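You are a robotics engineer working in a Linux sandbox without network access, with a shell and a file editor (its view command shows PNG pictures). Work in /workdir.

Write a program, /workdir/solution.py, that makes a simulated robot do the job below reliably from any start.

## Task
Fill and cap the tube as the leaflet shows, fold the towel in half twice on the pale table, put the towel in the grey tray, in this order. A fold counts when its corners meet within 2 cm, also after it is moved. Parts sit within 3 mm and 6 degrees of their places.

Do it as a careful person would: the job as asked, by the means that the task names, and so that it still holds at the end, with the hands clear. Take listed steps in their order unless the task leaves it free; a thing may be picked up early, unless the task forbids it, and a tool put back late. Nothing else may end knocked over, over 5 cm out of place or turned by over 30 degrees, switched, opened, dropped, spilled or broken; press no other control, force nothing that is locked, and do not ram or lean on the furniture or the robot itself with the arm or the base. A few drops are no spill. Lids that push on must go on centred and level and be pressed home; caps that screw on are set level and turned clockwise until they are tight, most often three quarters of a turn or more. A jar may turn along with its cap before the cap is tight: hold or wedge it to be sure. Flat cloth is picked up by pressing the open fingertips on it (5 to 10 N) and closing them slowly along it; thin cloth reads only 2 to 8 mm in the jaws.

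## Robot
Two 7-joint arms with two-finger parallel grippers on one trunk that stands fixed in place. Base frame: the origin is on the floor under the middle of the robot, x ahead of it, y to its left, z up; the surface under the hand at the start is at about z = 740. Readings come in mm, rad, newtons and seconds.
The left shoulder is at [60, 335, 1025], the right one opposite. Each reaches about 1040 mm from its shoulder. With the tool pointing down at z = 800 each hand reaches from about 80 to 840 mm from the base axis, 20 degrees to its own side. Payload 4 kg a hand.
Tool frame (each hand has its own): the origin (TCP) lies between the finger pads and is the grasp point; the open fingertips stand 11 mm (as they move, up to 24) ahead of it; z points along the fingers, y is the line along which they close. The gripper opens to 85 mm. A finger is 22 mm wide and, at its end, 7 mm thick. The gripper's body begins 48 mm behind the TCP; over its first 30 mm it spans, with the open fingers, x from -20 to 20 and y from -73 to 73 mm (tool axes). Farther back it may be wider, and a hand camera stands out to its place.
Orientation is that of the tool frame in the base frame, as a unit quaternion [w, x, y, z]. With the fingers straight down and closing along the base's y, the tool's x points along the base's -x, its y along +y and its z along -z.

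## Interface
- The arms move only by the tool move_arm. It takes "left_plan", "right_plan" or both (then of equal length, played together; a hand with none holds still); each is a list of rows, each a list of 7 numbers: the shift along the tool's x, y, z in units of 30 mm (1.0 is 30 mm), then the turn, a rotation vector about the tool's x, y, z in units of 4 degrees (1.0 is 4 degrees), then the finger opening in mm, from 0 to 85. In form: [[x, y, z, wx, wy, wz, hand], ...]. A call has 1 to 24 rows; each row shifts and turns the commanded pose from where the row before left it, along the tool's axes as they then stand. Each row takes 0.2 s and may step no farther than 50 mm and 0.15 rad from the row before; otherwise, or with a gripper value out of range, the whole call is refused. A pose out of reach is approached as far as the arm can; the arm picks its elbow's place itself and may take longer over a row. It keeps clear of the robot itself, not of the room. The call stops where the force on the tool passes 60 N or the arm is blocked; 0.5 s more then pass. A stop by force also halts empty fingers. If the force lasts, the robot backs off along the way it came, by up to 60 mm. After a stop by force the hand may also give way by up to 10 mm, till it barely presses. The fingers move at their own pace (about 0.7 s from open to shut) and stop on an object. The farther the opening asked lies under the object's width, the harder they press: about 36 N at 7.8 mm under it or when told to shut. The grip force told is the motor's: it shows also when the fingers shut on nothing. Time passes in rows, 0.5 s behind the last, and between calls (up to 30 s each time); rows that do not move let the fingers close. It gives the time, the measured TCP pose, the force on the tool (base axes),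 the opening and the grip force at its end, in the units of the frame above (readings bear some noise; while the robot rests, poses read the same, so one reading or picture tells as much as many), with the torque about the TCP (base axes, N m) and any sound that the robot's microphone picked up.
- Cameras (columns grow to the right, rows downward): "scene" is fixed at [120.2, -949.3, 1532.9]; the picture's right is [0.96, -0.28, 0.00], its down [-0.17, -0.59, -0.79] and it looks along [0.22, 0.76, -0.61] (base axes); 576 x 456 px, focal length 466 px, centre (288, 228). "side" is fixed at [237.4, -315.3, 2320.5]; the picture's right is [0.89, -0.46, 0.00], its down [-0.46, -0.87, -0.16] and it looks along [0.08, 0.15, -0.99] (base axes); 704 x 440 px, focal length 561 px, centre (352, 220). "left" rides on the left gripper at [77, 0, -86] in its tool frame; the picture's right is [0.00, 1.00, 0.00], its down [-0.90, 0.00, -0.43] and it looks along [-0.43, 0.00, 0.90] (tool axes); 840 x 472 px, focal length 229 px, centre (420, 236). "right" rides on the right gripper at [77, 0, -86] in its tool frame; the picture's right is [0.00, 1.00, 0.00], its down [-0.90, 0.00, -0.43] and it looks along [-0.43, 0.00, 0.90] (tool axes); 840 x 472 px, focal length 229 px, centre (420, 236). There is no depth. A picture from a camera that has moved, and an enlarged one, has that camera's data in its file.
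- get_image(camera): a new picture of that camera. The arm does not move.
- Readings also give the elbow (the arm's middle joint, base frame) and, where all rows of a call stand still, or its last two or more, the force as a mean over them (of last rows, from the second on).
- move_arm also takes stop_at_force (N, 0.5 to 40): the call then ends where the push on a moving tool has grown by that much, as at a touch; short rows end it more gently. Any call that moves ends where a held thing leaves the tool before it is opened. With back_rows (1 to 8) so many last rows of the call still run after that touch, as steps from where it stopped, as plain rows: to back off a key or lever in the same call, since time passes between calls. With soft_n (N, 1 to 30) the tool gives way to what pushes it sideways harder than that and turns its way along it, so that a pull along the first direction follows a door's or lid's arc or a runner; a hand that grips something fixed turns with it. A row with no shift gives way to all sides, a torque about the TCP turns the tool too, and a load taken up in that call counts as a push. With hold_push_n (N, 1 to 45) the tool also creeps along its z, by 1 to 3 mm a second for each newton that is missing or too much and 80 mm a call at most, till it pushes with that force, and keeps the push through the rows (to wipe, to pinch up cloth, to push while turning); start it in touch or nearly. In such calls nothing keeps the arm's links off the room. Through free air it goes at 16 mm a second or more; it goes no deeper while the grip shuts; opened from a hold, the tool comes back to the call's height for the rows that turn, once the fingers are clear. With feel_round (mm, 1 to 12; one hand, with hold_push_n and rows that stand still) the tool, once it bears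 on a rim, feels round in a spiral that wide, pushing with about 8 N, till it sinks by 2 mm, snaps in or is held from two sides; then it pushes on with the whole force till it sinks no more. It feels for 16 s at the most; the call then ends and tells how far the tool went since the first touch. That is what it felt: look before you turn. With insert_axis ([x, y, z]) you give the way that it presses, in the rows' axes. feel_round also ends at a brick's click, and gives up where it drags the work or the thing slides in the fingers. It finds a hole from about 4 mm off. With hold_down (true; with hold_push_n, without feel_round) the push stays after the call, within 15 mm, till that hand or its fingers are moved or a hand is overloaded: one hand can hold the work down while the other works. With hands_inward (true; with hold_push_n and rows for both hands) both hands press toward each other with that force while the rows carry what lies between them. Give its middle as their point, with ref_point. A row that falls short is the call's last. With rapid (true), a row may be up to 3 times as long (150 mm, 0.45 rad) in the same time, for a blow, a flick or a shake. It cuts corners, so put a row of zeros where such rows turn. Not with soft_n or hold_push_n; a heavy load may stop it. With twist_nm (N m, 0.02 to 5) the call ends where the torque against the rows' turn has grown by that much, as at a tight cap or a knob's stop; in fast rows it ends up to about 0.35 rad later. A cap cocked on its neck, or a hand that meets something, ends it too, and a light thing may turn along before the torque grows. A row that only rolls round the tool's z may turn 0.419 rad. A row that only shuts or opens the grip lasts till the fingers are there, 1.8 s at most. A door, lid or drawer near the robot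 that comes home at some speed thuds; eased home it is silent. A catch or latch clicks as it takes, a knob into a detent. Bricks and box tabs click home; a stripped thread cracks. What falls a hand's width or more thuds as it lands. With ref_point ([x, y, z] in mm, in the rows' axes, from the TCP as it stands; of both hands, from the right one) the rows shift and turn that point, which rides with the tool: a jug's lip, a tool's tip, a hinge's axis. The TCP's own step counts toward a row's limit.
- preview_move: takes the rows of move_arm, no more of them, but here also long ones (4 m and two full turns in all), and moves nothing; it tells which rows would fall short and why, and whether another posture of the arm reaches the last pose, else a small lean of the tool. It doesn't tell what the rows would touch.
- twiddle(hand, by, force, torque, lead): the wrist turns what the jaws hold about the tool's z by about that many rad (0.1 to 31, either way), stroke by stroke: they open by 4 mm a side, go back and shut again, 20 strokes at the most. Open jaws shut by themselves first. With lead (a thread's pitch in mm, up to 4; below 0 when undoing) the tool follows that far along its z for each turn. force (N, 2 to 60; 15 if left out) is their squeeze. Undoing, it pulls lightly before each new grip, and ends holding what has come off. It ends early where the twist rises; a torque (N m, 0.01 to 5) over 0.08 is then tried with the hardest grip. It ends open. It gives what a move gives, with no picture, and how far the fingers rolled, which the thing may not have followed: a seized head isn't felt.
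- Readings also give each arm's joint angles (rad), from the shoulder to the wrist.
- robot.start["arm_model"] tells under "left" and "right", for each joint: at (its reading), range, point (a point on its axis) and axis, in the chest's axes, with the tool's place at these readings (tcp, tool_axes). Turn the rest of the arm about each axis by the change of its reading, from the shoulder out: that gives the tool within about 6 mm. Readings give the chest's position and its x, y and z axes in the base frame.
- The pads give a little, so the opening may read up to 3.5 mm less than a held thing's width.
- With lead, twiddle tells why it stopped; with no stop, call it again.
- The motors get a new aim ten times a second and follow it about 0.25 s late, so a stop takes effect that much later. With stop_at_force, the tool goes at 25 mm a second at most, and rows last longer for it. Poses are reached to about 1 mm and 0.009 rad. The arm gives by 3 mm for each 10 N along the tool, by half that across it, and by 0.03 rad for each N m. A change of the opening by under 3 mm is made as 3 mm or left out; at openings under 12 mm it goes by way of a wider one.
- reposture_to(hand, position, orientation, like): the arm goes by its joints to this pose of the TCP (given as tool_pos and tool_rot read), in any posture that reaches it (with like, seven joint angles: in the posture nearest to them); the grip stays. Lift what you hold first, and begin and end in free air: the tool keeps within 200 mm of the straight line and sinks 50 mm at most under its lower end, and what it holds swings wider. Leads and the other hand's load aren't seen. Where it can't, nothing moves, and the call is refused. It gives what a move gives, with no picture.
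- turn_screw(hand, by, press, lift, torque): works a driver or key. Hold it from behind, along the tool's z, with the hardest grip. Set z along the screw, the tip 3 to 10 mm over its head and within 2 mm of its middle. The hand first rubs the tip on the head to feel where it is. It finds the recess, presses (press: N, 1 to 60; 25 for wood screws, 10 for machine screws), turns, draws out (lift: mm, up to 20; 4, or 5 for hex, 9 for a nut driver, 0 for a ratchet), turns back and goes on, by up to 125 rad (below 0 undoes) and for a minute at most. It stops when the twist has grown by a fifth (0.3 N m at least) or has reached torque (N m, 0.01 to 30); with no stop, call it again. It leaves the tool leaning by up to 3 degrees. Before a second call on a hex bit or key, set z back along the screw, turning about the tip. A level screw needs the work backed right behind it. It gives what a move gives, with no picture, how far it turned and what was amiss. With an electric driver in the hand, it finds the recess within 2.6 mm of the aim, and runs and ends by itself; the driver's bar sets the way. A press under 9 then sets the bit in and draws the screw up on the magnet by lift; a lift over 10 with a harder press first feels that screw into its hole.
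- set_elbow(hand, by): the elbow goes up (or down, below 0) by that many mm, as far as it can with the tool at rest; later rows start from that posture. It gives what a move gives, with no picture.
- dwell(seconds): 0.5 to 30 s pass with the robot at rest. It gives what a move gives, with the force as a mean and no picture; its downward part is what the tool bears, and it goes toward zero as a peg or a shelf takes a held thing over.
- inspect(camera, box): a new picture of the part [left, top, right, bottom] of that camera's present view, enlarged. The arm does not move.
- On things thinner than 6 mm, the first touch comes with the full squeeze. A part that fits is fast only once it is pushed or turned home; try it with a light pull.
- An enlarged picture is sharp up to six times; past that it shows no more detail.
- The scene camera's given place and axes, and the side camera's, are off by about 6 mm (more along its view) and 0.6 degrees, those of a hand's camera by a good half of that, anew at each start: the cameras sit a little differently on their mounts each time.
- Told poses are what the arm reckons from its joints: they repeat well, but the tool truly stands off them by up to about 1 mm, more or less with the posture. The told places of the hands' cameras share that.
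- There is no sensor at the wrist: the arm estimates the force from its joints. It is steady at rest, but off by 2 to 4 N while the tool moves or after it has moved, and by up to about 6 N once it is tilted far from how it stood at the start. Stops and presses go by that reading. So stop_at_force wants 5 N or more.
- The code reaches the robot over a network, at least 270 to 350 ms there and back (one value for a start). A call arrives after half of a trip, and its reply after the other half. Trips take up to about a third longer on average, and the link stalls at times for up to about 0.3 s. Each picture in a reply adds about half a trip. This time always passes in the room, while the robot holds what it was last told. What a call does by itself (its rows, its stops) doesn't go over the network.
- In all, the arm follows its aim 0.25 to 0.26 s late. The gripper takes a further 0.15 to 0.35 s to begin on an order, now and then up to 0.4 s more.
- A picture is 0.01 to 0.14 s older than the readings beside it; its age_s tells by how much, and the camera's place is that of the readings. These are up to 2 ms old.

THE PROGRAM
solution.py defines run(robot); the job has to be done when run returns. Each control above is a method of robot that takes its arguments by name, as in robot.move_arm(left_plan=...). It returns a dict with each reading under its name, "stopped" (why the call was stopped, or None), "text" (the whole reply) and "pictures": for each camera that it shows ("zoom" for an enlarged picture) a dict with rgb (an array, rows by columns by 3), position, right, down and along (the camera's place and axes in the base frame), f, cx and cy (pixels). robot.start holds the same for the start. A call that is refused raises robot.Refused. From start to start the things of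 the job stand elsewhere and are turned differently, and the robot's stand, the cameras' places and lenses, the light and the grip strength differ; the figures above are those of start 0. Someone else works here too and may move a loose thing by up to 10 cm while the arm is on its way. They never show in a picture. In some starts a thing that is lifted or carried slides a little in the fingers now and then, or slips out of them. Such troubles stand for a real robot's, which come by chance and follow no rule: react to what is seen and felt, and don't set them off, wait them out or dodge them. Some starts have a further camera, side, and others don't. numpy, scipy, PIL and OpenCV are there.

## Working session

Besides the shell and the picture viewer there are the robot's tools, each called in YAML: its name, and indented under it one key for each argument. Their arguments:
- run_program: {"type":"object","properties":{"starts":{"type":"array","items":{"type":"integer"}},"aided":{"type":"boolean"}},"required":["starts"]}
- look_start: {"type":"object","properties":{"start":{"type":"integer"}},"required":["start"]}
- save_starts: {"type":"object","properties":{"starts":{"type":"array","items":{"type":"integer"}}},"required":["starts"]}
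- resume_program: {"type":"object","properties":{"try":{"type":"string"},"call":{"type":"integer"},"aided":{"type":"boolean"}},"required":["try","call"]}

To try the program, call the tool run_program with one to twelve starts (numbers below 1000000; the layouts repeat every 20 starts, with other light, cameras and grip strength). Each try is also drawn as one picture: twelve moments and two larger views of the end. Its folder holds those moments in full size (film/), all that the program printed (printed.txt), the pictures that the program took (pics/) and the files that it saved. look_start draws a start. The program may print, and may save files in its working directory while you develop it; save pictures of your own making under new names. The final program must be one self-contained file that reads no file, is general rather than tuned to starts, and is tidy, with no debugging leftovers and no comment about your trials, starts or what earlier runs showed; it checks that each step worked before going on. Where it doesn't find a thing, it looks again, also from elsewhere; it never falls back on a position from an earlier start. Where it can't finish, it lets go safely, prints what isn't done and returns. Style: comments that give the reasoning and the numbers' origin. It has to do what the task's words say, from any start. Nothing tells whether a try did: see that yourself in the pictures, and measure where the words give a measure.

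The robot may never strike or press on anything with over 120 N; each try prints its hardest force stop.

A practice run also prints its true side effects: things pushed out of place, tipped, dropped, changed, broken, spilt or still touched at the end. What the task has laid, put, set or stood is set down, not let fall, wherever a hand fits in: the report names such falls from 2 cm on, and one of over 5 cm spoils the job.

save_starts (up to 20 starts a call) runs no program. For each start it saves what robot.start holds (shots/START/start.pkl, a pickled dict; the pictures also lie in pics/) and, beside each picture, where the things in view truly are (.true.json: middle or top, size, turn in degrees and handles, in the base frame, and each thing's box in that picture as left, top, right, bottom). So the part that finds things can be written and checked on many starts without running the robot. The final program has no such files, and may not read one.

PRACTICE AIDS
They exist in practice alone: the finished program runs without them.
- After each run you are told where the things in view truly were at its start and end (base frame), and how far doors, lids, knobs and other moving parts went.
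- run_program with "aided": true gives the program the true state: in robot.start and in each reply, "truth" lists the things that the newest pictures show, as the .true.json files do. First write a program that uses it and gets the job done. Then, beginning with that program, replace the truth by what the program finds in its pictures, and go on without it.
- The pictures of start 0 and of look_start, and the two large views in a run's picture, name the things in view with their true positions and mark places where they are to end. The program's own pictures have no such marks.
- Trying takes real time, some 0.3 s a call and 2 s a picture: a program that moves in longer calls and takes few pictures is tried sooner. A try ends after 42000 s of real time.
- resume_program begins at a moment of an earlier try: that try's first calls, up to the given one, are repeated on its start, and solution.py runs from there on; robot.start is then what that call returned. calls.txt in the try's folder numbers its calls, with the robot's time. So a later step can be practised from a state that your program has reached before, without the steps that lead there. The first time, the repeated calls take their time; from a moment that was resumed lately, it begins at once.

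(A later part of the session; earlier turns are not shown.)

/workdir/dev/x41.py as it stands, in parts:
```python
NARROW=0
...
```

```bash
cd /workdir; cat src/g_towel.py
```

```text
# ---------------------------------------------------------------- folding the towel

LONG, SHORT = 452.0, 276.0  # the towel's sides
PACKET = 222.0, 137.0  # its sides when it is folded twice
LAYER = 5.0  # how much higher each layer of cloth lies
LEFT, AHEAD = np.array([0.0, 1.0]), np.array([1.0, 0.0])
INSET = 15.0  # from the side edge to the middle of a finger that pinches a corner
BITE = 35.0  # how much cloth a pinch draws up between the pads
ONE_LAYER = 5.1  # the most that a pinch of one layer reads
THIN = 3.05  # under that, the hem is not bent double between the pads, and may slip out
PARKED = (400, 260, 1070)  # the left hand waits over the board


class Amiss(Exception):
    """The towel does not lie or hang as the next step needs it."""


def tips_at(xy, height, yaw, lean=(0, 0)):
    """The pose that has the shut fingertips, where the cloth leaves them, so high over the table."""
    pose = Pose(at(xy, TABLE + height), yaw, lean)
    return pose.but(by=-finger_reach(4) * pose.axes[:, 2])


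def eased(hand, xy, height, yaw):
    """The same, leaning ahead or back where the arm would be cramped or overstretched."""
    poses = [tips_at(xy, height, yaw, (lean, 0)) for lean in range(-24, 25, 6)]
    return min(poses, key=lambda pose: strain(hand, pose) + length(pose.lean) / 30)


def nearest_yaw(yaw, near):
    return yaw + 180 * round((near - yaw) / 180)


class TowelJob:
    def __init__(self, arms, board, tube):
        self.arms, self.board, self.tube = arms, board, tube
        self.tray = self.leaflet = None
        # The far left corner of the room for folding. The hand is 146 mm wide, and the tube's cap 82.
        self.far, self.left = None, min(board.corners[:, 1].min() - 15, tube.foot[1] - 125, 130)
        self.limit = None  # how far out the towel may lie, for the leaflet's sake
        self.doubled = False  # whether its layers lie edge on edge, so that a tip holds several corners
        self.lead = None  # where a corner was left lying

    # -- looking

    def hover(self, hand, spot, z, yaw):
        """Takes a hand over a spot and looks."""
        here = self.arms.pose(hand)
        self.go({hand: [here.but(z=max(here.p[2], min(z, 960))), Pose(at(spot, z), yaw)]})
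        self.arms.raise_elbow(hand)
        return self.arms.look(hand)

    def locate_tray(self, yaw):
        for spot in ([self.tray.centre] if self.tray else []) + [(430, -470), (430, -370), (430, -570)]:
            view = self.hover("right", spot, 1070, yaw)
            tray = find_tray(view)
            if tray and length(tray.centre - spot) > 60:
                view = self.hover("right", tray.centre, 1070, yaw)
                tray = find_tray(view)
            if tray:
                self.tray = tray
                return view
        raise Failed("the tray was not found")

    def survey(self):
        """Finds the tray, and by it how the right camera sits, then the room for folding."""
        self.park_left(90)
        sightings = [(self.locate_tray(yaw), np.c_[self.tray.corners, [TRAY_RIM] * 4]) for yaw in (-20, -200, -110)]
        self.arms.mount["right"] = camera_mount(sightings)
        self.tray = find_tray(sightings[-1][0]) or self.tray
        note('mount', self.arms.mount["right"], self.tray.centre, self.tray.half, heading(self.tray.axes[0]))
        for spot in ((470, -160), (540, -130), (400, -200)):
            view = self.hover("right", spot, 1080, -90)
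            self.leaflet = rising_line(view, view.blue, 530, 800, 0.04)
            if self.leaflet:
                break
        else:
            raise Failed("the leaflet behind the towel was not found")
        foot, normal = self.leaflet
        self.limit = min(585, *((foot @ normal - y * normal[1]) / normal[0] - 50 for y in (self.left, self.left - 280)))
        self.far = min(555, self.limit)  # the left hand has to reach the folded towel's right edge
        note('lane', self.far, self.left, foot, normal)

    def overlook(self, z, next_yaw):
        """The towel's outline from above, with the left hand out of the way."""
        self.park_left(next_yaw)
        for spot in ((self.far - 110, self.left - 170), self.tray.centre, (380, self.left - 30)):
            outline = Outline(self.hover("right", spot, 1060, -90), z)
            if outline.area > 4000:  # a sixth of the folded towel
                middle = outline.points.mean(axis=0)
                if middle[1] < spot[1] - 150:  # there the fingers hide it
                    outline = Outline(self.hover("right", (spot[0], middle[1]), 1060, -90), z)
                return outline
        raise Failed("the towel was not found")

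    def clearance(self, pose):
        """Between the hand, its fingers open, and the leaflet, tube, tray's rim and board."""
        points = pose.to_base(HAND_SHAPE)
        z = points[:, 2]
        foot, normal = self.leaflet
        return min(0.85 * ((foot - points[:, :2]) @ normal + 0.6 * (z - TABLE)).min(),  # it leans back by 31 degrees
                   np.maximum(np.linalg.norm(points[:, :2] - self.tube.foot[:2], axis=1) - Cap.RADIUS, z - 960).min() - 10,
                   np.maximum(abs(self.tray.distance(points) + 4) - 8, z - TRAY_RIM).min(),
                   np.maximum(self.board.distance(points), z - BOARD - 4).min() + 10)

    # -- moving

    def go(self, ways, step=45.0):
        if not self.arms.move(ways, step):
            note('@SHORT', self.arms.now["stopped"])
            raise Amiss(self.arms.now["stopped"] or "a pose was out of reach")

    def both(self, way, step=45.0):
        """Takes the hands through a list of pairs of poses."""
        self.go(dict(zip(HANDS, map(list, zip(*way)))), step)

    def span(self):
        return length(np.subtract(*(self.arms.pose(hand).to_base([0, 0, finger_reach(4)]) for hand in HANDS)))

    def rest(self):
        """Lets what hangs from the hands stop swinging."""
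        self.arms.now = self.arms.robot.dwell(seconds=1.5)

    def park_left(self, yaw):
        """The arms part first, then the left hand rises over the tube."""
        left, right = (self.arms.pose(hand) for hand in HANDS)
        if length(left.p - PARKED) > 20:
            out = left.but(p=(left.p[0], max(left.p[1], self.left - 30)), z=max(left.p[2], 880), lean=(0, 0))
            self.go({"left": [out, out.but(z=max(left.p[2], 1040)), Pose(PARKED, yaw)],
                     "right": right.but(p=(right.p[0], min(right.p[1], self.left - 220)), z=max(right.p[2], 880))})
            self.arms.raise_elbow("left")

    def reach_over(self, grips, opening):
        """The hands come to stand over their grips. The left one passes over the tube and comes
        down before the right arm reaches across."""
        overs = {hand: grip.but(z=860) for hand, grip in grips.items()}
        turns = sorted(overs.items())
        if self.arms.pose("left").p[1] > self.left + 30 and len(overs) == 2:
            turns.insert(0, ("right", overs["right"].but(p=np.minimum(overs["right"].p[:2], (self.far, self.left - 200)))))
        for hand, over in turns:
            self.arms.opening[hand] = opening
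            here = self.arms.pose(hand)
            way = [here.but(z=max(here.p[2], 860))]
            if here.p[1] > self.left + 30:
                way.append(over.but(p=(over.p[0], max(over.p[1], self.left - 20)), z=max(here.p[2] - 30, 860)))
            self.go({hand: [*way, over]})

    def pinch(self, grips, opening, layers=1, push=6, least=1.2):
        """Presses the open fingertips on the cloth, closes them slowly along it and lifts a
        little. True if each hand then holds more than `least` mm of cloth."""
        touch = finger_reach(opening) - finger_reach(4) + 3 * layers + 1
        self.arms.opening.update({hand: opening for hand in grips})
        self.go({hand: grip.but(by=(0, 0, touch + 25)) for hand, grip in grips.items()}, 30)
        self.arms.move({hand: grip.but(by=(0, 0, touch)) for hand, grip in grips.items()}, 13, stop_at_force=15)
        steps = [*np.arange(opening, 11, -12), 0]
        for _ in range(3):  # the call may end before the fingers are shut
            self.arms.fingers(list(grips), steps, hold_push_n=push)
            widest = max(grips, key=self.arms.width)
            if self.arms.width(widest) < 13 or self.arms.now[widest + "_gripper_force"] > 15:
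                break
            steps = [step for step in steps if step < self.arms.width(widest) - 3]
        for hand in grips:  # cloth gives way under a first squeeze, which may then stay at 10 N
            for _ in range(3):
                if self.arms.now[hand + "_gripper_force"] > 22 or self.arms.width(hand) < 1.2:
                    break
                self.arms.fingers([hand], [self.arms.width(hand) + 4, 0])
        note('@pinched', *grips)
        self.arms.move({hand: self.arms.pose(hand).but(by=(0, 0, 35)) for hand in grips}, 20)
        if layers > 1: note('@lifted', *grips)
        return all(self.arms.width(hand) > least for hand in grips)

    def let_go(self, hands, opening=40):
        self.arms.fingers(hands, [opening])
        self.go({hand: self.arms.pose(hand).but(by=(0, 0, 80)) for hand in hands}, 25)

    def put_back(self, hands, opening=60):
        """Lowers what these hands still hold to the table, lets go and rises."""
        holding = [hand for hand in hands if self.arms.opening[hand] == 0 and self.arms.width(hand) > 1.2]
        if holding:
            self.arms.move({hand: self.arms.pose(hand).but(z=TABLE + 50) for hand in holding}, 25, stop_at_force=15)
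        self.arms.fingers(hands, [opening])
        self.arms.move({hand: self.arms.pose(hand).but(z=max(self.arms.pose(hand).p[2], 880)) for hand in hands})

    # -- taking hold

    def tip_grip(self, tip, near_yaw):
        """The right hand's fingers come down on either side of a tip and gather it between them.
        On a doubled towel they both stand on the top layer instead, and close along a hem: across
        the weave the cloth would shear and not rise."""
        if self.doubled:
            spots = [(tip.p + 45 * along + 25 * side * left_of(along), heading(along) + 90, 0) for along, side in zip(tip.edges, (1, -1))]
        else:
            spots = [(tip.p + depth * tip.inward, heading(tip.inward) + askew, (abs(askew) + depth) / 10)
                     for depth in (25, 35, 45) for askew in (0, -15, 15, -30, 30)]
        grips = [(tips_at(spot, 0, yaw), cost + abs(yaw - near_yaw) / 90)
                 for spot, way, cost in spots for yaw in way + 180 * np.arange(-3, 3) if -290 <= yaw <= -5]
        able = [(pose, cost + strain("right", pose) + max(0, 25 - self.clearance(pose)) / 5) for pose, cost in grips
                if self.clearance(pose) > 6 and strain("right", pose) < 3]
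        return min(able, key=lambda pair: pair[1], default=[None])[0]

    def take_tip(self, outline):
        """The right hand takes the tip that is most likely to be a corner. Returns the wrist's
        yaw against the way in which the cloth leaves the tip."""
        if self.lead is None:  # a corner juts out farthest from a heap
            tips = sorted(outline.tips, key=lambda tip: -length(tip.p - outline.points.mean(axis=0)))
        else:
            tips = sorted(outline.tips, key=lambda tip: length(tip.p - self.lead) - 60 * tip.clean)
        self.lead = None
        for tip in [tip for tip in tips if self.tip_grip(tip, -70)][:3]:
            grip = self.tip_grip(tip, -70)
            opening, push = (34 if self.doubled else 70), 6
            for left_over in (3, 2, 1, 0):
                self.reach_over({"right": grip}, opening)
                expected, tip = tip, Outline(self.arms.look("right"), CLOTH + 4, tip.p).tip_near(tip.p, 40)
                grip = tip and self.tip_grip(tip, grip.yaw)
                note('tip', tip, opening)
                if not grip:
                    break
                if length(tip.p - expected.p) > 20:
                    continue
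                # The wider the fingers start and the harder they push, the more layers they draw up.
                if not self.pinch({"right": grip}, opening, push=push):
                    opening, push = min(opening + 11, 70), min(push + 2, 10)
                elif self.doubled and left_over and self.arms.width("right") > ONE_LAYER + 0.5:
                    self.put_back(["right"], opening)
                    opening, push = max(opening - 6, 22), max(push - 1, 4)
                else:
                    return grip.yaw - heading(tip.inward)
        raise Amiss("no tip could be taken")

    @staticmethod
    def hem_grip(hand, tip, edge, near_yaw):
        """Next to a corner, one finger stands 10 mm outside the given edge, the other on the
        cloth. Far from its shoulder the hand leans along the edge."""
        along = tip.edges[edge]
        point = tip.p + INSET * along + (BITE - 22.5) * left_of(along) * (-1 if edge else 1)
        grips = [tips_at(point, 0, nearest_yaw(heading(along), near_yaw), lean * along) for lean in (0, 6, 12, 18)]
        return min(grips, key=lambda grip: strain(hand, grip) + length(grip.lean) / 12)

    def take_corners(self, corners):
        """corners gives each hand a tip, the edge to pinch it by and about the wrist's yaw. True
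        if the hands then hold corners: a fold may look like one, but reads thicker in the jaws."""
        for least in (THIN, THIN, THIN, 1.2) if len(corners) == 2 else (1.2, 1.2):
            self.reach_over({hand: self.hem_grip(hand, *corner) for hand, corner in corners.items()}, 45)
            for hand, (tip, edge, yaw) in corners.items():
                seen = Outline(self.arms.look(hand), CLOTH, tip.p).tip_near(tip.p, 40)
                note('@corner', hand, seen)
                if seen is None or abs(seen.angle - 90) > 30:
                    return False
                corners[hand] = seen, edge, yaw
            grips = {hand: self.hem_grip(hand, *corner) for hand, corner in corners.items()}
            if min(map(self.clearance, grips.values())) < 3:
                return False
            self.pinch(grips, 45)
            if max(map(self.arms.width, grips)) > ONE_LAYER:
                break
            corners = {hand: corner for hand, corner in corners.items() if self.arms.width(hand) < least}
            if not corners:
                return True
            self.put_back(list(corners), 45)
        return False

    # -- spreading

    def lay_tail(self, yaw):
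        """Hangs the towel from the right hand and lays its lower half out as a tail to the left.
        Returns the outline."""
        x, y = self.far - 150, self.left - 50
        self.park_left(150)
        here = self.arms.pose("right")
        self.go({"right": [here.but(z=max(here.p[2], 950)), Pose([x, y - 60, 1290], yaw, (20, 15)), Pose([x, y, 1310], yaw, (20, 20))]}, 35)
        self.rest()
        self.go({"right": [Pose([x, y - 90, 1260], yaw, (15, 12)), Pose([x, y - 380, 1020], yaw)]}, 35)
        return Outline(self.hover("left", (x, y - 70), 1030, 150))
< truncated lines 277-308 >
...'right_force'])
        return span - 15 if span < 435 else None

    def lay_sheet(self, side, span):
        """Lays the towel out by its long hem so that it trails on the side where it lay when the
        left hand took it; the other way that corner would roll over. The short hem hangs straight
        under the left hand. True if it has landed flat, and then the hands have let go."""
        free, yaw = SHORT - BITE + 5, self.arms.pose("right").yaw
        landing = np.array([self.limit - SHORT / 2 - 5 + side * SHORT / 2, self.left - 40])

        def poses(along, height):  # the right hand is over the tray
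            spot = landing - side * along * AHEAD
            return eased("left", spot, height, 90), eased("right", spot - span * LEFT, max(height, 65), yaw)

        for _ in range(2 if span else 0):
            self.both([poses(80, 340), poses(-25, free + 25)], 30)
            self.rest()
            note('@hanging')
            self.both([poses(0, free), poses(60, free - 18), poses(free - 75, 110)], 25)
            corner = Outline(self.arms.look("left"), CLOTH, landing).tip_near(landing + INSET * LEFT, 60)
            note('@sheet', side, landing, corner)
            if corner and corner.clean:
                self.both([poses(free - 15, 45), poses(free + 10, 24)], 20)
                self.let_go(HANDS, 50)
                return True
        span = 330
        self.both([poses(free - 100, 130)], 30)
        self.put_back(["left"])
        return False

    @staticmethod
    def short_hem(outline):
        """What take_corners needs for the short hem at the towel's left end, or None. A pleat in it
        does no harm, as the hands will draw it out."""
        ends = [tip for tip in outline.tips if abs(tip.angle - 90) < 30 and tip.inward[1] < 0]
        for far in ends:
            for near in ends:
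                along = unit(near.p - far.p)
                if SHORT - 70 < far.p[0] - near.p[0] < SHORT + 15 and min(along @ far.edges[0], -along @ near.edges[1]) > 0.75:
                    return {"left": (near, 1, 180), "right": (far, 0, -180)}
        return None

    def lay_out(self, twist):
        """From a tip in the right hand to a sheet on the table. Failing that, the towel is put
        down so that its lowest point, which has to be a corner, can be taken next."""
        x = self.far - 150
        # The hems land on top of the tail if the cloth leaves the fingers about the way they
        # travel. A turn to either side brings out one neighbouring corner or the other.
        yaws = [yaw for yaw in (np.array([-70, -28, -110, 20, -152, 110]) + twist) % 360 - 360 if -295 < yaw < -15]
        for yaw in [*yaws, yaws[0]]:
            outline = self.lay_tail(yaw)
            end = outline.points[np.argmax(outline.points[:, 1])]
            self.doubled = end[1] - self.arms.pose("right").p[1] < 160  # from a single corner it would be 250
            note('tailend', end, end[1] - self.arms.pose("right").p[1])
            if self.doubled:
                self.lead = np.array([x, self.left - 400])
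                self.park_left(150)
                self.go({"right": [tips_at(self.lead, 440, yaw), tips_at((x, self.left - 110), 200, yaw), tips_at((x + 50, self.left - 100), 45, yaw)]}, 30)
                return
            side = self.take_side_corner(outline)
            if side and self.lay_sheet(side, self.stretch_hem(side)):
                self.lead = np.array([x, self.left + 60])
                return
            tip = outline.tip_near(end, 30)
            if yaw in yaws[2:] and side is None and tip and tip.clean:
                break
        self.lead = end
        self.park_left(150)
        self.go({"right": [tips_at((x + 30, self.left - 330), 180, yaw), tips_at((x + 90, self.left - 330), 45, yaw)]}, 30)

    def spread(self):
        """From any heap to both hands on the corners of a short hem."""
        hem = None
        for _ in range(ATTEMPTS):
            try:
                outline = self.overlook(CLOTH + 4, 170)
                note('@heap', self.doubled, self.lead, *outline.tips)
                hem = not hem and not self.doubled and self.short_hem(outline)  # one that failed is not tried again
                if not hem:
                    self.lay_out(self.take_tip(outline))
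                elif self.take_corners(hem):
                    return
            except Amiss as trouble:
                note('@amiss', trouble)
            self.put_back(HANDS)
        raise Failed("the towel could not be spread")

    # -- folding

    def lower_hem(self, middle, across):
        """The middle and direction of a hem that lies about there, or None unless it lies flat."""
        tips = []
        for hand, side in zip(HANDS, (1, -1)):
            spot = middle + side * SHORT / 2 * across
            tips.append(Outline(self.arms.look(hand), CLOTH, spot).tip_near(spot, 70))
        note('@landed', *tips)
        if not all(tip and tip.clean for tip in tips) or abs(length(tips[0].p - tips[1].p) - SHORT) > 12:
            return None
        return (tips[0].p + tips[1].p) / 2, unit(tips[0].p - tips[1].p)

    def first_fold(self):
        """Lifts the held hem till the towel hangs free, lays half of it out from the lower hem
        on, away from the robot, and brings the held hem back onto that."""
        half, free, span = LONG / 2, LONG - BITE + 5, max(self.span(), 240)  # free is what hangs from the fingertips
        aim = np.array([self.far - half - 5, self.left - 150]), LEFT

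        def poses(hem, back, height, lean=0, shifts=(0, 0)):
            middle, across = hem
            return [tips_at(middle - back * left_of(across) + (side * span / 2 + shift) * across, height, heading(across) % 360 + turned,
                            lean * AHEAD) for side, turned, shift in zip((1, -1), (0, -360), shifts)]

        # The hands swing round to stand side by side while the towel comes off the table.
        left, right = (self.arms.pose(hand).p[:2] for hand in HANDS)
        start, way = (left + right) / 2, heading(left - right) % 360
        self.both([poses((start + share * (aim[0] + 80 * AHEAD - start), toward(way + share * (90 - way))), 0, 120 + 260 * share)
                   for share in np.linspace(0, 1, 6)], 30)
        for _ in range(3):
            self.both([poses(aim, 80, 380), poses(aim, -30, free + 16, -6)], 25)
            self.rest()
            note('@hanging')
            # A hem that comes straight down tucks itself under. So it glides in, and is dragged a little.
            self.both([poses(aim, 0, free, -6), poses(aim, 60, free - 18, -6), poses(aim, half + 30, half - 28)], 22)
            hem = self.lower_hem(*aim)
            if hem:
                break
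        else:
            raise Amiss("the lower hem did not land flat")
        # Cloth hangs straight down, so it is laid on a slope of 45 degrees. How high that way
        # runs decides where the fold forms; after that a pull only slides the whole towel.
        # In the second fold the inner layers will stand out by about 17 mm in all, and a shift
        # of 9 mm now shares that between the two sides.
        shifts = np.array([9.0 - NARROW, 9.0])
        self.both([poses(hem, half - 8, half - 31, 0, shifts / 4), poses(hem, 93, 73, 0, 0.8 * shifts)], 15)
        hem = self.lower_hem(*hem) or hem
        self.both([poses(hem, 57, 35, 0, shifts), poses(hem, 35, 17, 0, shifts)], 15)
        note('@down')
        # The pinched hem is bent back on itself and may stay so. Half open, the fingers brush it flat.
        self.doubled = True
        self.arms.fingers(HANDS, [30])
        note('@opened')
        self.both([poses(hem, 10, 17, -6, shifts), poses(hem, -18, 17, -8, shifts)], 10)
        self.let_go(HANDS, 45)
        note('@FOLD1')
        if DEV: [self.arms.enlarge(hand, self.arms.look(hand), [at(hem[0] + side * 135 * hem[1], 748)], 45) for hand, side in zip(HANDS, (1, -1))]

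    def folded(self, outline, size, creases):
        """The corners of an outline that is a smooth rectangle of this size; otherwise the fold has failed."""
        rough = outline.corners
        self.lead = rough[1]  # there the hems end, should it have to be undone
        corners = [outline.corner_at(rough[i], unit(rough[i - 1] - rough[i]), unit(rough[i - 3] - rough[i])) for i in range(4)]
        if any(corner is None for corner in corners):
            raise Amiss("the folded towel has no straight edges")
        sides = np.linalg.norm(corners - np.roll(corners, -1, 0), axis=1)
        fill = outline.area / np.prod(2 * Box(outline.points).half)
        note('corners', *corners, 'sides', sides, 'box', 2 * Box(outline.points).half, 'fill', 100 * fill, 'creases', outline.creases(10), outline.creases(16))
        if abs(sides - [*size, *size]).max() > 17 or fill < 0.89 or outline.creases(16) > creases:
            raise Amiss("the towel does not lie folded edge on edge")
        return np.array(corners)

    def edge_seen(self, edge, inward):
        """The near and far end of an edge, each from the hand that is over it, or None."""
        ahead = unit(edge[1] - edge[0])
        inward = inward * left_of(ahead)
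        outlines = [Outline(self.arms.look(hand), CLOTH + 3, spot) for hand, spot in zip(HANDS, edge)]
        seen = [outline.corner_at(spot, side * ahead, inward) for outline, spot, side in zip(outlines, edge, (1, -1))]
        note('@edge', *seen)
        if any(corner is None for corner in seen):
            return None
        # At the near end two corners make a step in the outline, and the edge is taken between them.
        step = outlines[0].points[np.linalg.norm(outlines[0].points - seen[0], axis=1) < 35]
        corners = [step[np.argmin(step @ way)] for way in (ahead + inward / 3, inward + ahead / 3)]
        seen[0] = seen[0] + ((np.mean(corners, axis=0) - seen[0]) @ inward) * inward
        note('step', seen[0])
        return np.array(seen)

    def second_fold(self):
        """Takes both ends of the right edge over to the left one."""
        opening, bite, inset = 58, 48, INSET + 3
        free, half = SHORT - bite + 3, SHORT / 2 - 11  # the bend takes up 22 mm

        def poses(edge, back, height, lean=0):
            ahead, span = unit(edge[1] - edge[0]), length(held[1] - held[0]) - 2 * inset - 3
            return [tips_at(edge[0] + along * ahead - back * left_of(ahead), height, heading(ahead) + turned, lean * left_of(ahead))
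                    for along, turned in ((inset, 0), (inset + span, -180))]

        for _ in range(3):
            corners = self.folded(self.overlook(CLOTH + 2, 30), (225, 281), 450)
            held, lying = corners[[2, 3]], corners[[1, 0]]  # near, far
            # The lean puts one finger on the table and the other on two layers.
            self.reach_over(dict(zip(HANDS, poses(held, opening / 2 - bite, 0, 6))), opening)
            held = self.edge_seen(held, 1)
            if held is not None and self.pinch(dict(zip(HANDS, poses(held, opening / 2 - bite, 0, 6))), opening, 2, 8, least=3.6):
                break
            self.put_back(HANDS)
        else:
            raise Amiss("both layers of the edge could not be taken")
        self.both([poses(held, -48, 45), poses(held, half - free + 5, free - half + 3)], 15)
        # When they are let go, the outer layer springs 37 mm ahead and the inner one 46. The way
        # ends with a slight pull, which draws the outer layer tight round the inner one.
        for way in (((half + 5, free - half), (98, 70)), ((70, 42), (40, 32))):
            seen = self.edge_seen(lying, -1)
            lying = lying if seen is None else seen
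            self.both([poses(lying, *point) for point in way], 15)
        note('@down')
        self.let_go(HANDS, 70)
        note('@FOLD2')

    def put_in_tray(self):
        """Takes all four layers by the end with the corners, which keeps those together, and lays
        the packet along the tray toward the robot."""
        opening, bite, aside = 84, 66, 15
        for _ in range(3):
            corners = self.folded(self.overlook(CLOTH + 3 * LAYER, 180), PACKET, 700)
            end, other = corners[[1, 2]].mean(axis=0), corners[[0, 3]].mean(axis=0)
            inward, size = unit(other - end), length(other - end)
            # The lean keeps the outer finger on the table, where it gets under the lowest layer.
            grip = tips_at(end + (bite - opening / 2) * inward + aside * left_of(inward), 0, heading(inward) - 90, 13 * inward)
            self.reach_over({"right": grip}, opening)
            seen = Outline(self.arms.look("right"), CLOTH + 2 * LAYER, end).corner_at(corners[1], inward, -left_of(inward))
            note('@seen', seen)
            if seen is not None and length(seen - corners[1]) < 15 and self.pinch({"right": grip}, opening, 4, 10, least=9):
                break
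            self.put_back(["right"], 75)
        else:
            raise Amiss("all layers of the folded towel could not be taken")
        free = size - bite + 10

        def pose(along, height, lean=0):  # along the tray from where the lower end is to lie
            ahead = self.tray.axes[0]
            return tips_at(self.tray.centre + (size / 2 - 5 - along) * ahead + aside * left_of(ahead), height + 4, heading(ahead) - 90, lean * ahead)

        self.go({"right": [tips_at(end + 110 * inward, 100, grip.yaw), tips_at(end + 150 * inward, free + 60, grip.yaw),
                           pose(size / 2, free + 90)]}, 22)
        note('@hanging')
        self.tray = find_tray(self.arms.look("right")) or self.tray
        note('tray', self.tray.centre, self.tray.half, heading(self.tray.axes[0]))
        self.go({"right": [pose(20, free + 60), pose(-35, free + 32)]}, 25)
        self.rest()
        note('@over')
        self.go({"right": [pose(-30, free), pose(25, free - 20), pose(free - 30, 55), pose(free, 16, 6)]}, 15)
        note('@down')
        self.arms.fingers(["right"], [25, 35, 45, 55])  # slowly, or the top layer would flip back
        self.let_go(["right"], 75)
        note('@TRAY')
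        view = self.hover("right", self.tray.centre, 1000, -90)
        self.tray = find_tray(view) or self.tray
        if DEV: closeups(self, Outline(view, CLOTH + 4 + 3 * LAYER).corners[1])
        corners = self.folded(Outline(view, CLOTH + 4 + 3 * LAYER), PACKET, 700)
        note('inside', self.tray.distance(corners))
        if self.tray.distance(corners).max() > -8:
            raise Amiss("the towel does not lie inside the tray")

    def run(self):
        self.survey()
        for _ in range(ROUNDS):
            self.spread()
            self.lead = None
            try:
                self.first_fold()
                self.second_fold()
                self.put_in_tray()
                return
            except Amiss as trouble:
                note('@AMISS', trouble)
                self.put_back(HANDS)
        raise Failed("the towel could not be folded and laid in the tray")
```

```bash
cd /workdir
sed -n 275,312p src/g_towel.py; cat src/zdev.py; cat dev/x41.py; cat dev/layers.py; cat dev/lg.sh
```

```text
        self.go({"right": [Pose([x, y - 90, 1260], yaw, (15, 12)), Pose([x, y - 380, 1020], yaw)]}, 35)
        return Outline(self.hover("left", (x, y - 70), 1030, 150))

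    def take_side_corner(self, outline):
        """A corner beside the tail with one edge leading to the right hand is the end of the long
        hem. The left hand takes it. Returns which way along x the cloth lay from it, 0 if it
        proved to be a fold, and None if there was no such corner."""
        right = self.arms.pose("right")
        ends = [(length(right.p[:2] - tip.p), angle_between(tip.edges[edge], right.p[:2] - tip.p), tip, edge)
                for tip in outline.tips for edge in (0, 1) if tip.clean and tip.p[1] > right.p[1] + 70]
        note('@tail', right.yaw, *[f for e in ends if e[1] < 60 for f in (e[2], 'd%d a%d e%d' % (e[0], e[1], e[3]))])
        for distance, askew, tip, edge in sorted(ends, key=lambda end: abs(end[0] - 220) + 2 * abs(end[2].angle - 90) + end[1] / 9):
            grip = self.hem_grip("left", tip, edge, 90)
            if 130 < distance < 266 and askew < 28 and strain("left", grip) < 2 and self.clearance(grip) > 6:
                self.go({"right": right.but(by=(0, -60, -45))}, 25)  # makes room without a pull on the hem
                if self.take_corners({"left": (tip, edge, 90)}):
                    return -1 if edge else 1
                self.put_back(["left"])
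                return 0
        return None

    def stretch_hem(self, side):
        """Lifts the long hem between the hands and draws it out. Returns their distance, or None
        if that is not the hem's."""
        left, right = (self.arms.pose(hand) for hand in HANDS)
        x, y = self.far - 150, self.left - 40
        # First the rest of the towel is lifted off the hem, and its wing turned toward the left.
        yaw = np.clip(right.yaw - 90 * side, -290, -10)
        self.both([(left.but(by=(-15, 25, 70)), eased("right", (x + 50 * side, left.p[1] - 210), 360, (right.yaw + yaw) / 2)),
                   (eased("left", (x, y), 340, 90), eased("right", (x, y - 330), 340, yaw))], 35)
        note('@lifted', *HANDS)
        self.arms.move({"right": eased("right", (x, y - 450), 340, yaw)}, 10, stop_at_force=6)
        span = self.span()
        note('@taut', span, self.arms.now['right_force'])
        return span - 15 if span < 435 else None

    def lay_sheet(self, side, span):
        """Lays the towel out by its long hem so that it trails on the side where it lay when the

# ================= dev wrapper
import pickle, traceback, time
class Rec:
    def __init__(s, robot):
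        s.r=robot; s.start=robot.start; s.log=[]; s.n=0; s.last=robot.start; s.truth=robot.start.get('truth',[]); s.Refused=robot.Refused; s.f=open('log.txt','w'); s.t0=time.time()
    def __getattr__(s,name):
        def call(**kw):
            if s.last["time_s"]>LIMIT[0]: raise SystemError("time limit")
            r=getattr(s.r,name)(**kw); s.n+=1
            if 'time_s' in r: s.last=r
            s.truth=r.get('truth',s.truth)
            s.log.append((name,kw,{k:v for k,v in r.items() if k!='pictures'}))
            for cam,p in (r.get('pictures') or {}).items():
                nm='%03d_%s'%(s.n,cam if cam!='zoom' else kw['camera']+'z'); cv2.imwrite(nm+'.png',p['rgb'][...,::-1])
                pickle.dump(dict({k:v for k,v in p.items() if k!='rgb'},truth=s.truth,state={k:v for k,v in s.last.items() if k not in('pictures','truth','text')}),open(nm+'.pkl','wb'))
            extra=[l for l in r.get('text','').split('\n') if l and not l.startswith(('left_','right_','chest','time_s','left joints','right joints'))] if name in('move_arm','reposture_to','set_elbow') else []
            if extra: print('   #%d'%s.n,' / '.join(e[:170] for e in extra),file=s.f,flush=True)
            return r
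        return call
def fmt(a):
    if isinstance(a,Tip): return '<%d,%d a%d r%d/%d%s>'%(*a.p.round(),a.angle,*a.runs,' C' if a.clean else '')
    if isinstance(a,Part):
        nm,h={'Shuttle':('practice shuttle',42.5),'HeldShuttle':('practice shuttle',42.5),'Tube':('clear tube',89.5),'Cap':('pull cap',13.5)}[type(a).__name__]
        c=a.foot+h*a.axis; T=[t for t in REC.truth if t['name']==nm]; o='%s t%.1f'%(c.round(1),a.tilt)+(' seen%s'%a.shares.round(1) if hasattr(a,'shares') else '')
        if T:
            t=min(T,key=lambda t:length(c-t['centre'])); o+=' ERR %s t%d'%((c-t['centre']).round(1),t['tilt'])
        return o
    if isinstance(a,(np.ndarray,float)): return str(np.round(a,1))
    if isinstance(a,str) and 'time_s' in a: return ''
    return str(a)
def note(*a):
    try: _note(*a)
    except Exception as e: print('noteerr',repr(e),a,file=REC.f,flush=True)
def _note(*a):
    L=REC.last; o='#%d t%.0f '%(REC.n,L['time_s'])+' '.join(map(fmt,a))
    if a[0] in('inserted','end','touch','felt','hooked','drawn','levelled','push','eased','open','LOST','tube down','tube gripped'):
        T=[t for t in REC.truth if t['name']=='clear tube']
        o+=' tcp%s F%s w%s'%(L['left_tool_pos'],L['left_force'],L['left_grip_width'])
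        if T:
            c=np.array(T[0]['centre']); o+=' tube%s t%d'%(c.astype(int),T[0]['tilt'])
            o+=''.join(' %s%s t%d'%(t['name'][:2],(np.array(t['centre'])-[c[0],c[1],0]).astype(int),t['tilt']) for t in REC.truth if t['name'] in(('practice shuttle','pull cap') if a[0] in('inserted','end','LOST') else ('pull cap',)) and (a[0]=='LOST' or length((t['centre']-c)[:2])<30))
    if str(a[0])[0]=='@':
        T=[t for t in REC.truth if t['name']=='towel']
        if T: o+=' | '+' '.join('%d,%d,%d'%(c[0],c[1],c[2]-743) for c in T[0]['own_corners'])
        if T and a[0] in('@FOLD2','@TRAY','@MOVED'):
            c=np.array(T[0]['own_corners']); o+=' MAX %.0f'%max(length((p-q)[:2]) for p in c for q in c)
        if a[0] in('@pinched','@lifted','@down','@opened','@hanging','@SHORT'):
            o+=' | '+' '.join('%s %d,%d,%d w%.1f/%d'%(h[0],*(np.round(L[h+'_tool_pos'])-[0,0,767]),L[h+'_grip_width'],L[h+'_gripper_force']) for h in HANDS if h in [x for x in a if isinstance(x,str)] or a[0] in('@down','@hanging','@SHORT'))
    print(o,file=REC.f,flush=True)
def GATE(tip): return True
DEV=True; LIMIT=[420]
def run(robot):
    global REC
    REC=Rec(robot)
    try: job(REC)
    except Exception as e:
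        print('EXC',repr(e)); traceback.print_exc(file=REC.f)
    finally: pickle.dump(REC.log,open('log.pkl','wb')); REC.f.flush()
def resumed(robot):
    t=robot.start['time_s']; st=STATES[min(STATES,key=lambda k:abs(k-t))]; REC.n=st['n']
    print('STATE',st,file=REC.f); print('resumed at',t,list(STATES),file=REC.f)
    arms=Arms(robot); arms.yaw=dict(st['yaw']); arms.opening=dict(st['opening']); arms.mount={h:np.array(v) for h,v in st['mount'].items()}
    def box(c,half,a): return Box(np.array(c)+np.array(half)*[[1,1],[1,-1],[-1,-1],[-1,1]]@np.array([toward(a),toward(a+90)]))
    class T: foot=np.array(st['tube'])
    j=TowelJob(arms,box(*st['board']),T); j.tray=box(*st['tray']); j.far,j.left=st['far'],st['left']; j.limit=j.far; LIMIT[0]+=t; j.leaflet=np.array(st['leaflet'][0]),unit(st['leaflet'][1])
    note('lane',j.far,j.left)
    return j,st['stage']
def true_corners():
    return np.array([t for t in REC.truth if t['name']=='towel'][0]['own_corners'],float)
NARROW=0
def closeups(j,c):
    v=j.hover("right",c+[35,-45],860,-45); j.arms.enlarge("right",v,[at(c,755)],45)
def tamp(j):
    a=j.arms
    view=j.hover("right",j.tray.centre,1000,-90); c=j.folded(Outline(view,CLOTH+4+2*LAYER),PACKET,9999)
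    ahead=unit(c[0]-c[1]); inw=-left_of(ahead); yaw=heading(ahead)-180
    def pose(d,h=6): return tips_at(c[1]+14*ahead+d*inw,h,yaw)
    if j.tray.distance(pose(-22).p)>-12: note('no room'); return
    a.opening["right"]=0
    j.go({"right":[pose(-16,100),pose(-16,45)]}); a.move({"right":pose(-16)},10,stop_at_force=8); note('@beside',a.pose('right').p)
    a.move({"right":pose(6)},6); note('@pushed',a.pose('right').p)
    a.move({"right":[pose(-14),pose(-14,100)]},12); note('@MOVED tamp')
def job(robot):
    global ROUNDS,ATTEMPTS,NARROW
    LIMIT[0]=590
    ROUNDS=3; ATTEMPTS=10
    arms=Arms(robot)
    arms.go("right", Pose([400, -400, 1080], -10))
    tj=TubeJob(arms); tj.survey(); tj.stand_tube()
    j=TowelJob(arms,tj.board,tj.tube)
    NARROW=(0,6,10,14)[int(abs(true_corners()).sum())%4]; n=[0]
    note('NARROW',NARROW)
    f=j.put_in_tray
    def g():
        f(); n[0]+=1
        if n[0]==1:
            tamp(j); raise Amiss('forced')
    j.put_in_tray=g
    j.run()
"""usage: layers.py run...   per-layer corner offsets (relative to the bottom layer) after fold 2 and moves"""
import sys,re,glob,numpy as np
for run in sys.argv[1:]:
  for d in sorted(glob.glob(f'/workdir/runs/{run}_start*')):
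    order=None
    for l in open(d+'/log.txt'):
        m=re.search(r'@(FOLD1|FOLD2|MOVED \w+|TRAY|edge)\b.*?\| ((?:-?\d+,-?\d+,-?\d+ ?){4})',l)
        if not m: continue
        C=np.array([[int(v) for v in c.split(',')] for c in m.group(2).split()],float)
        if m.group(1)=='FOLD1':
            left=np.argsort(-C[:,1])[:2]; right=np.argsort(-C[:,1])[2:]
            L1,L2=left[np.argsort(C[left,2])]; L4,L3=right[np.argsort(C[right,2])]; order=[L1,L2,L3,L4]
            print(d[-11:],'FOLD1 left',(C[L2]-C[L1])[:2],'right',(C[L3]-C[L4])[:2],'width low %.0f top %.0f'%(np.linalg.norm((C[L1]-C[L4])[:2]),np.linalg.norm((C[L2]-C[L3])[:2])))
        elif order and m.group(1)!='edge':
            R=(C[order]-C[order[0]])
            print('    %-12s'%m.group(1),'x',R[1:,0].astype(int),'y',R[1:,1].astype(int),'z',C[order,2].astype(int),'MAX %.0f'%max(np.linalg.norm((p-q)[:2]) for p in C for q in C))
#!/bin/bash
# usage: lg.sh run from-regex starts...
r=$1; p=$2; shift 2
for s in "$@"; do echo "== $s"; sed -n "/$p/,\$p" runs/${r}_start$s/log.txt | grep -vE "^#[0-9]+ t[0-9]+ (tube|count|dz|search|room)|^  File|^    [a-z~^]|^     |^Trace|force on the tool changed" | cut -c1-${W:-200}; done
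```

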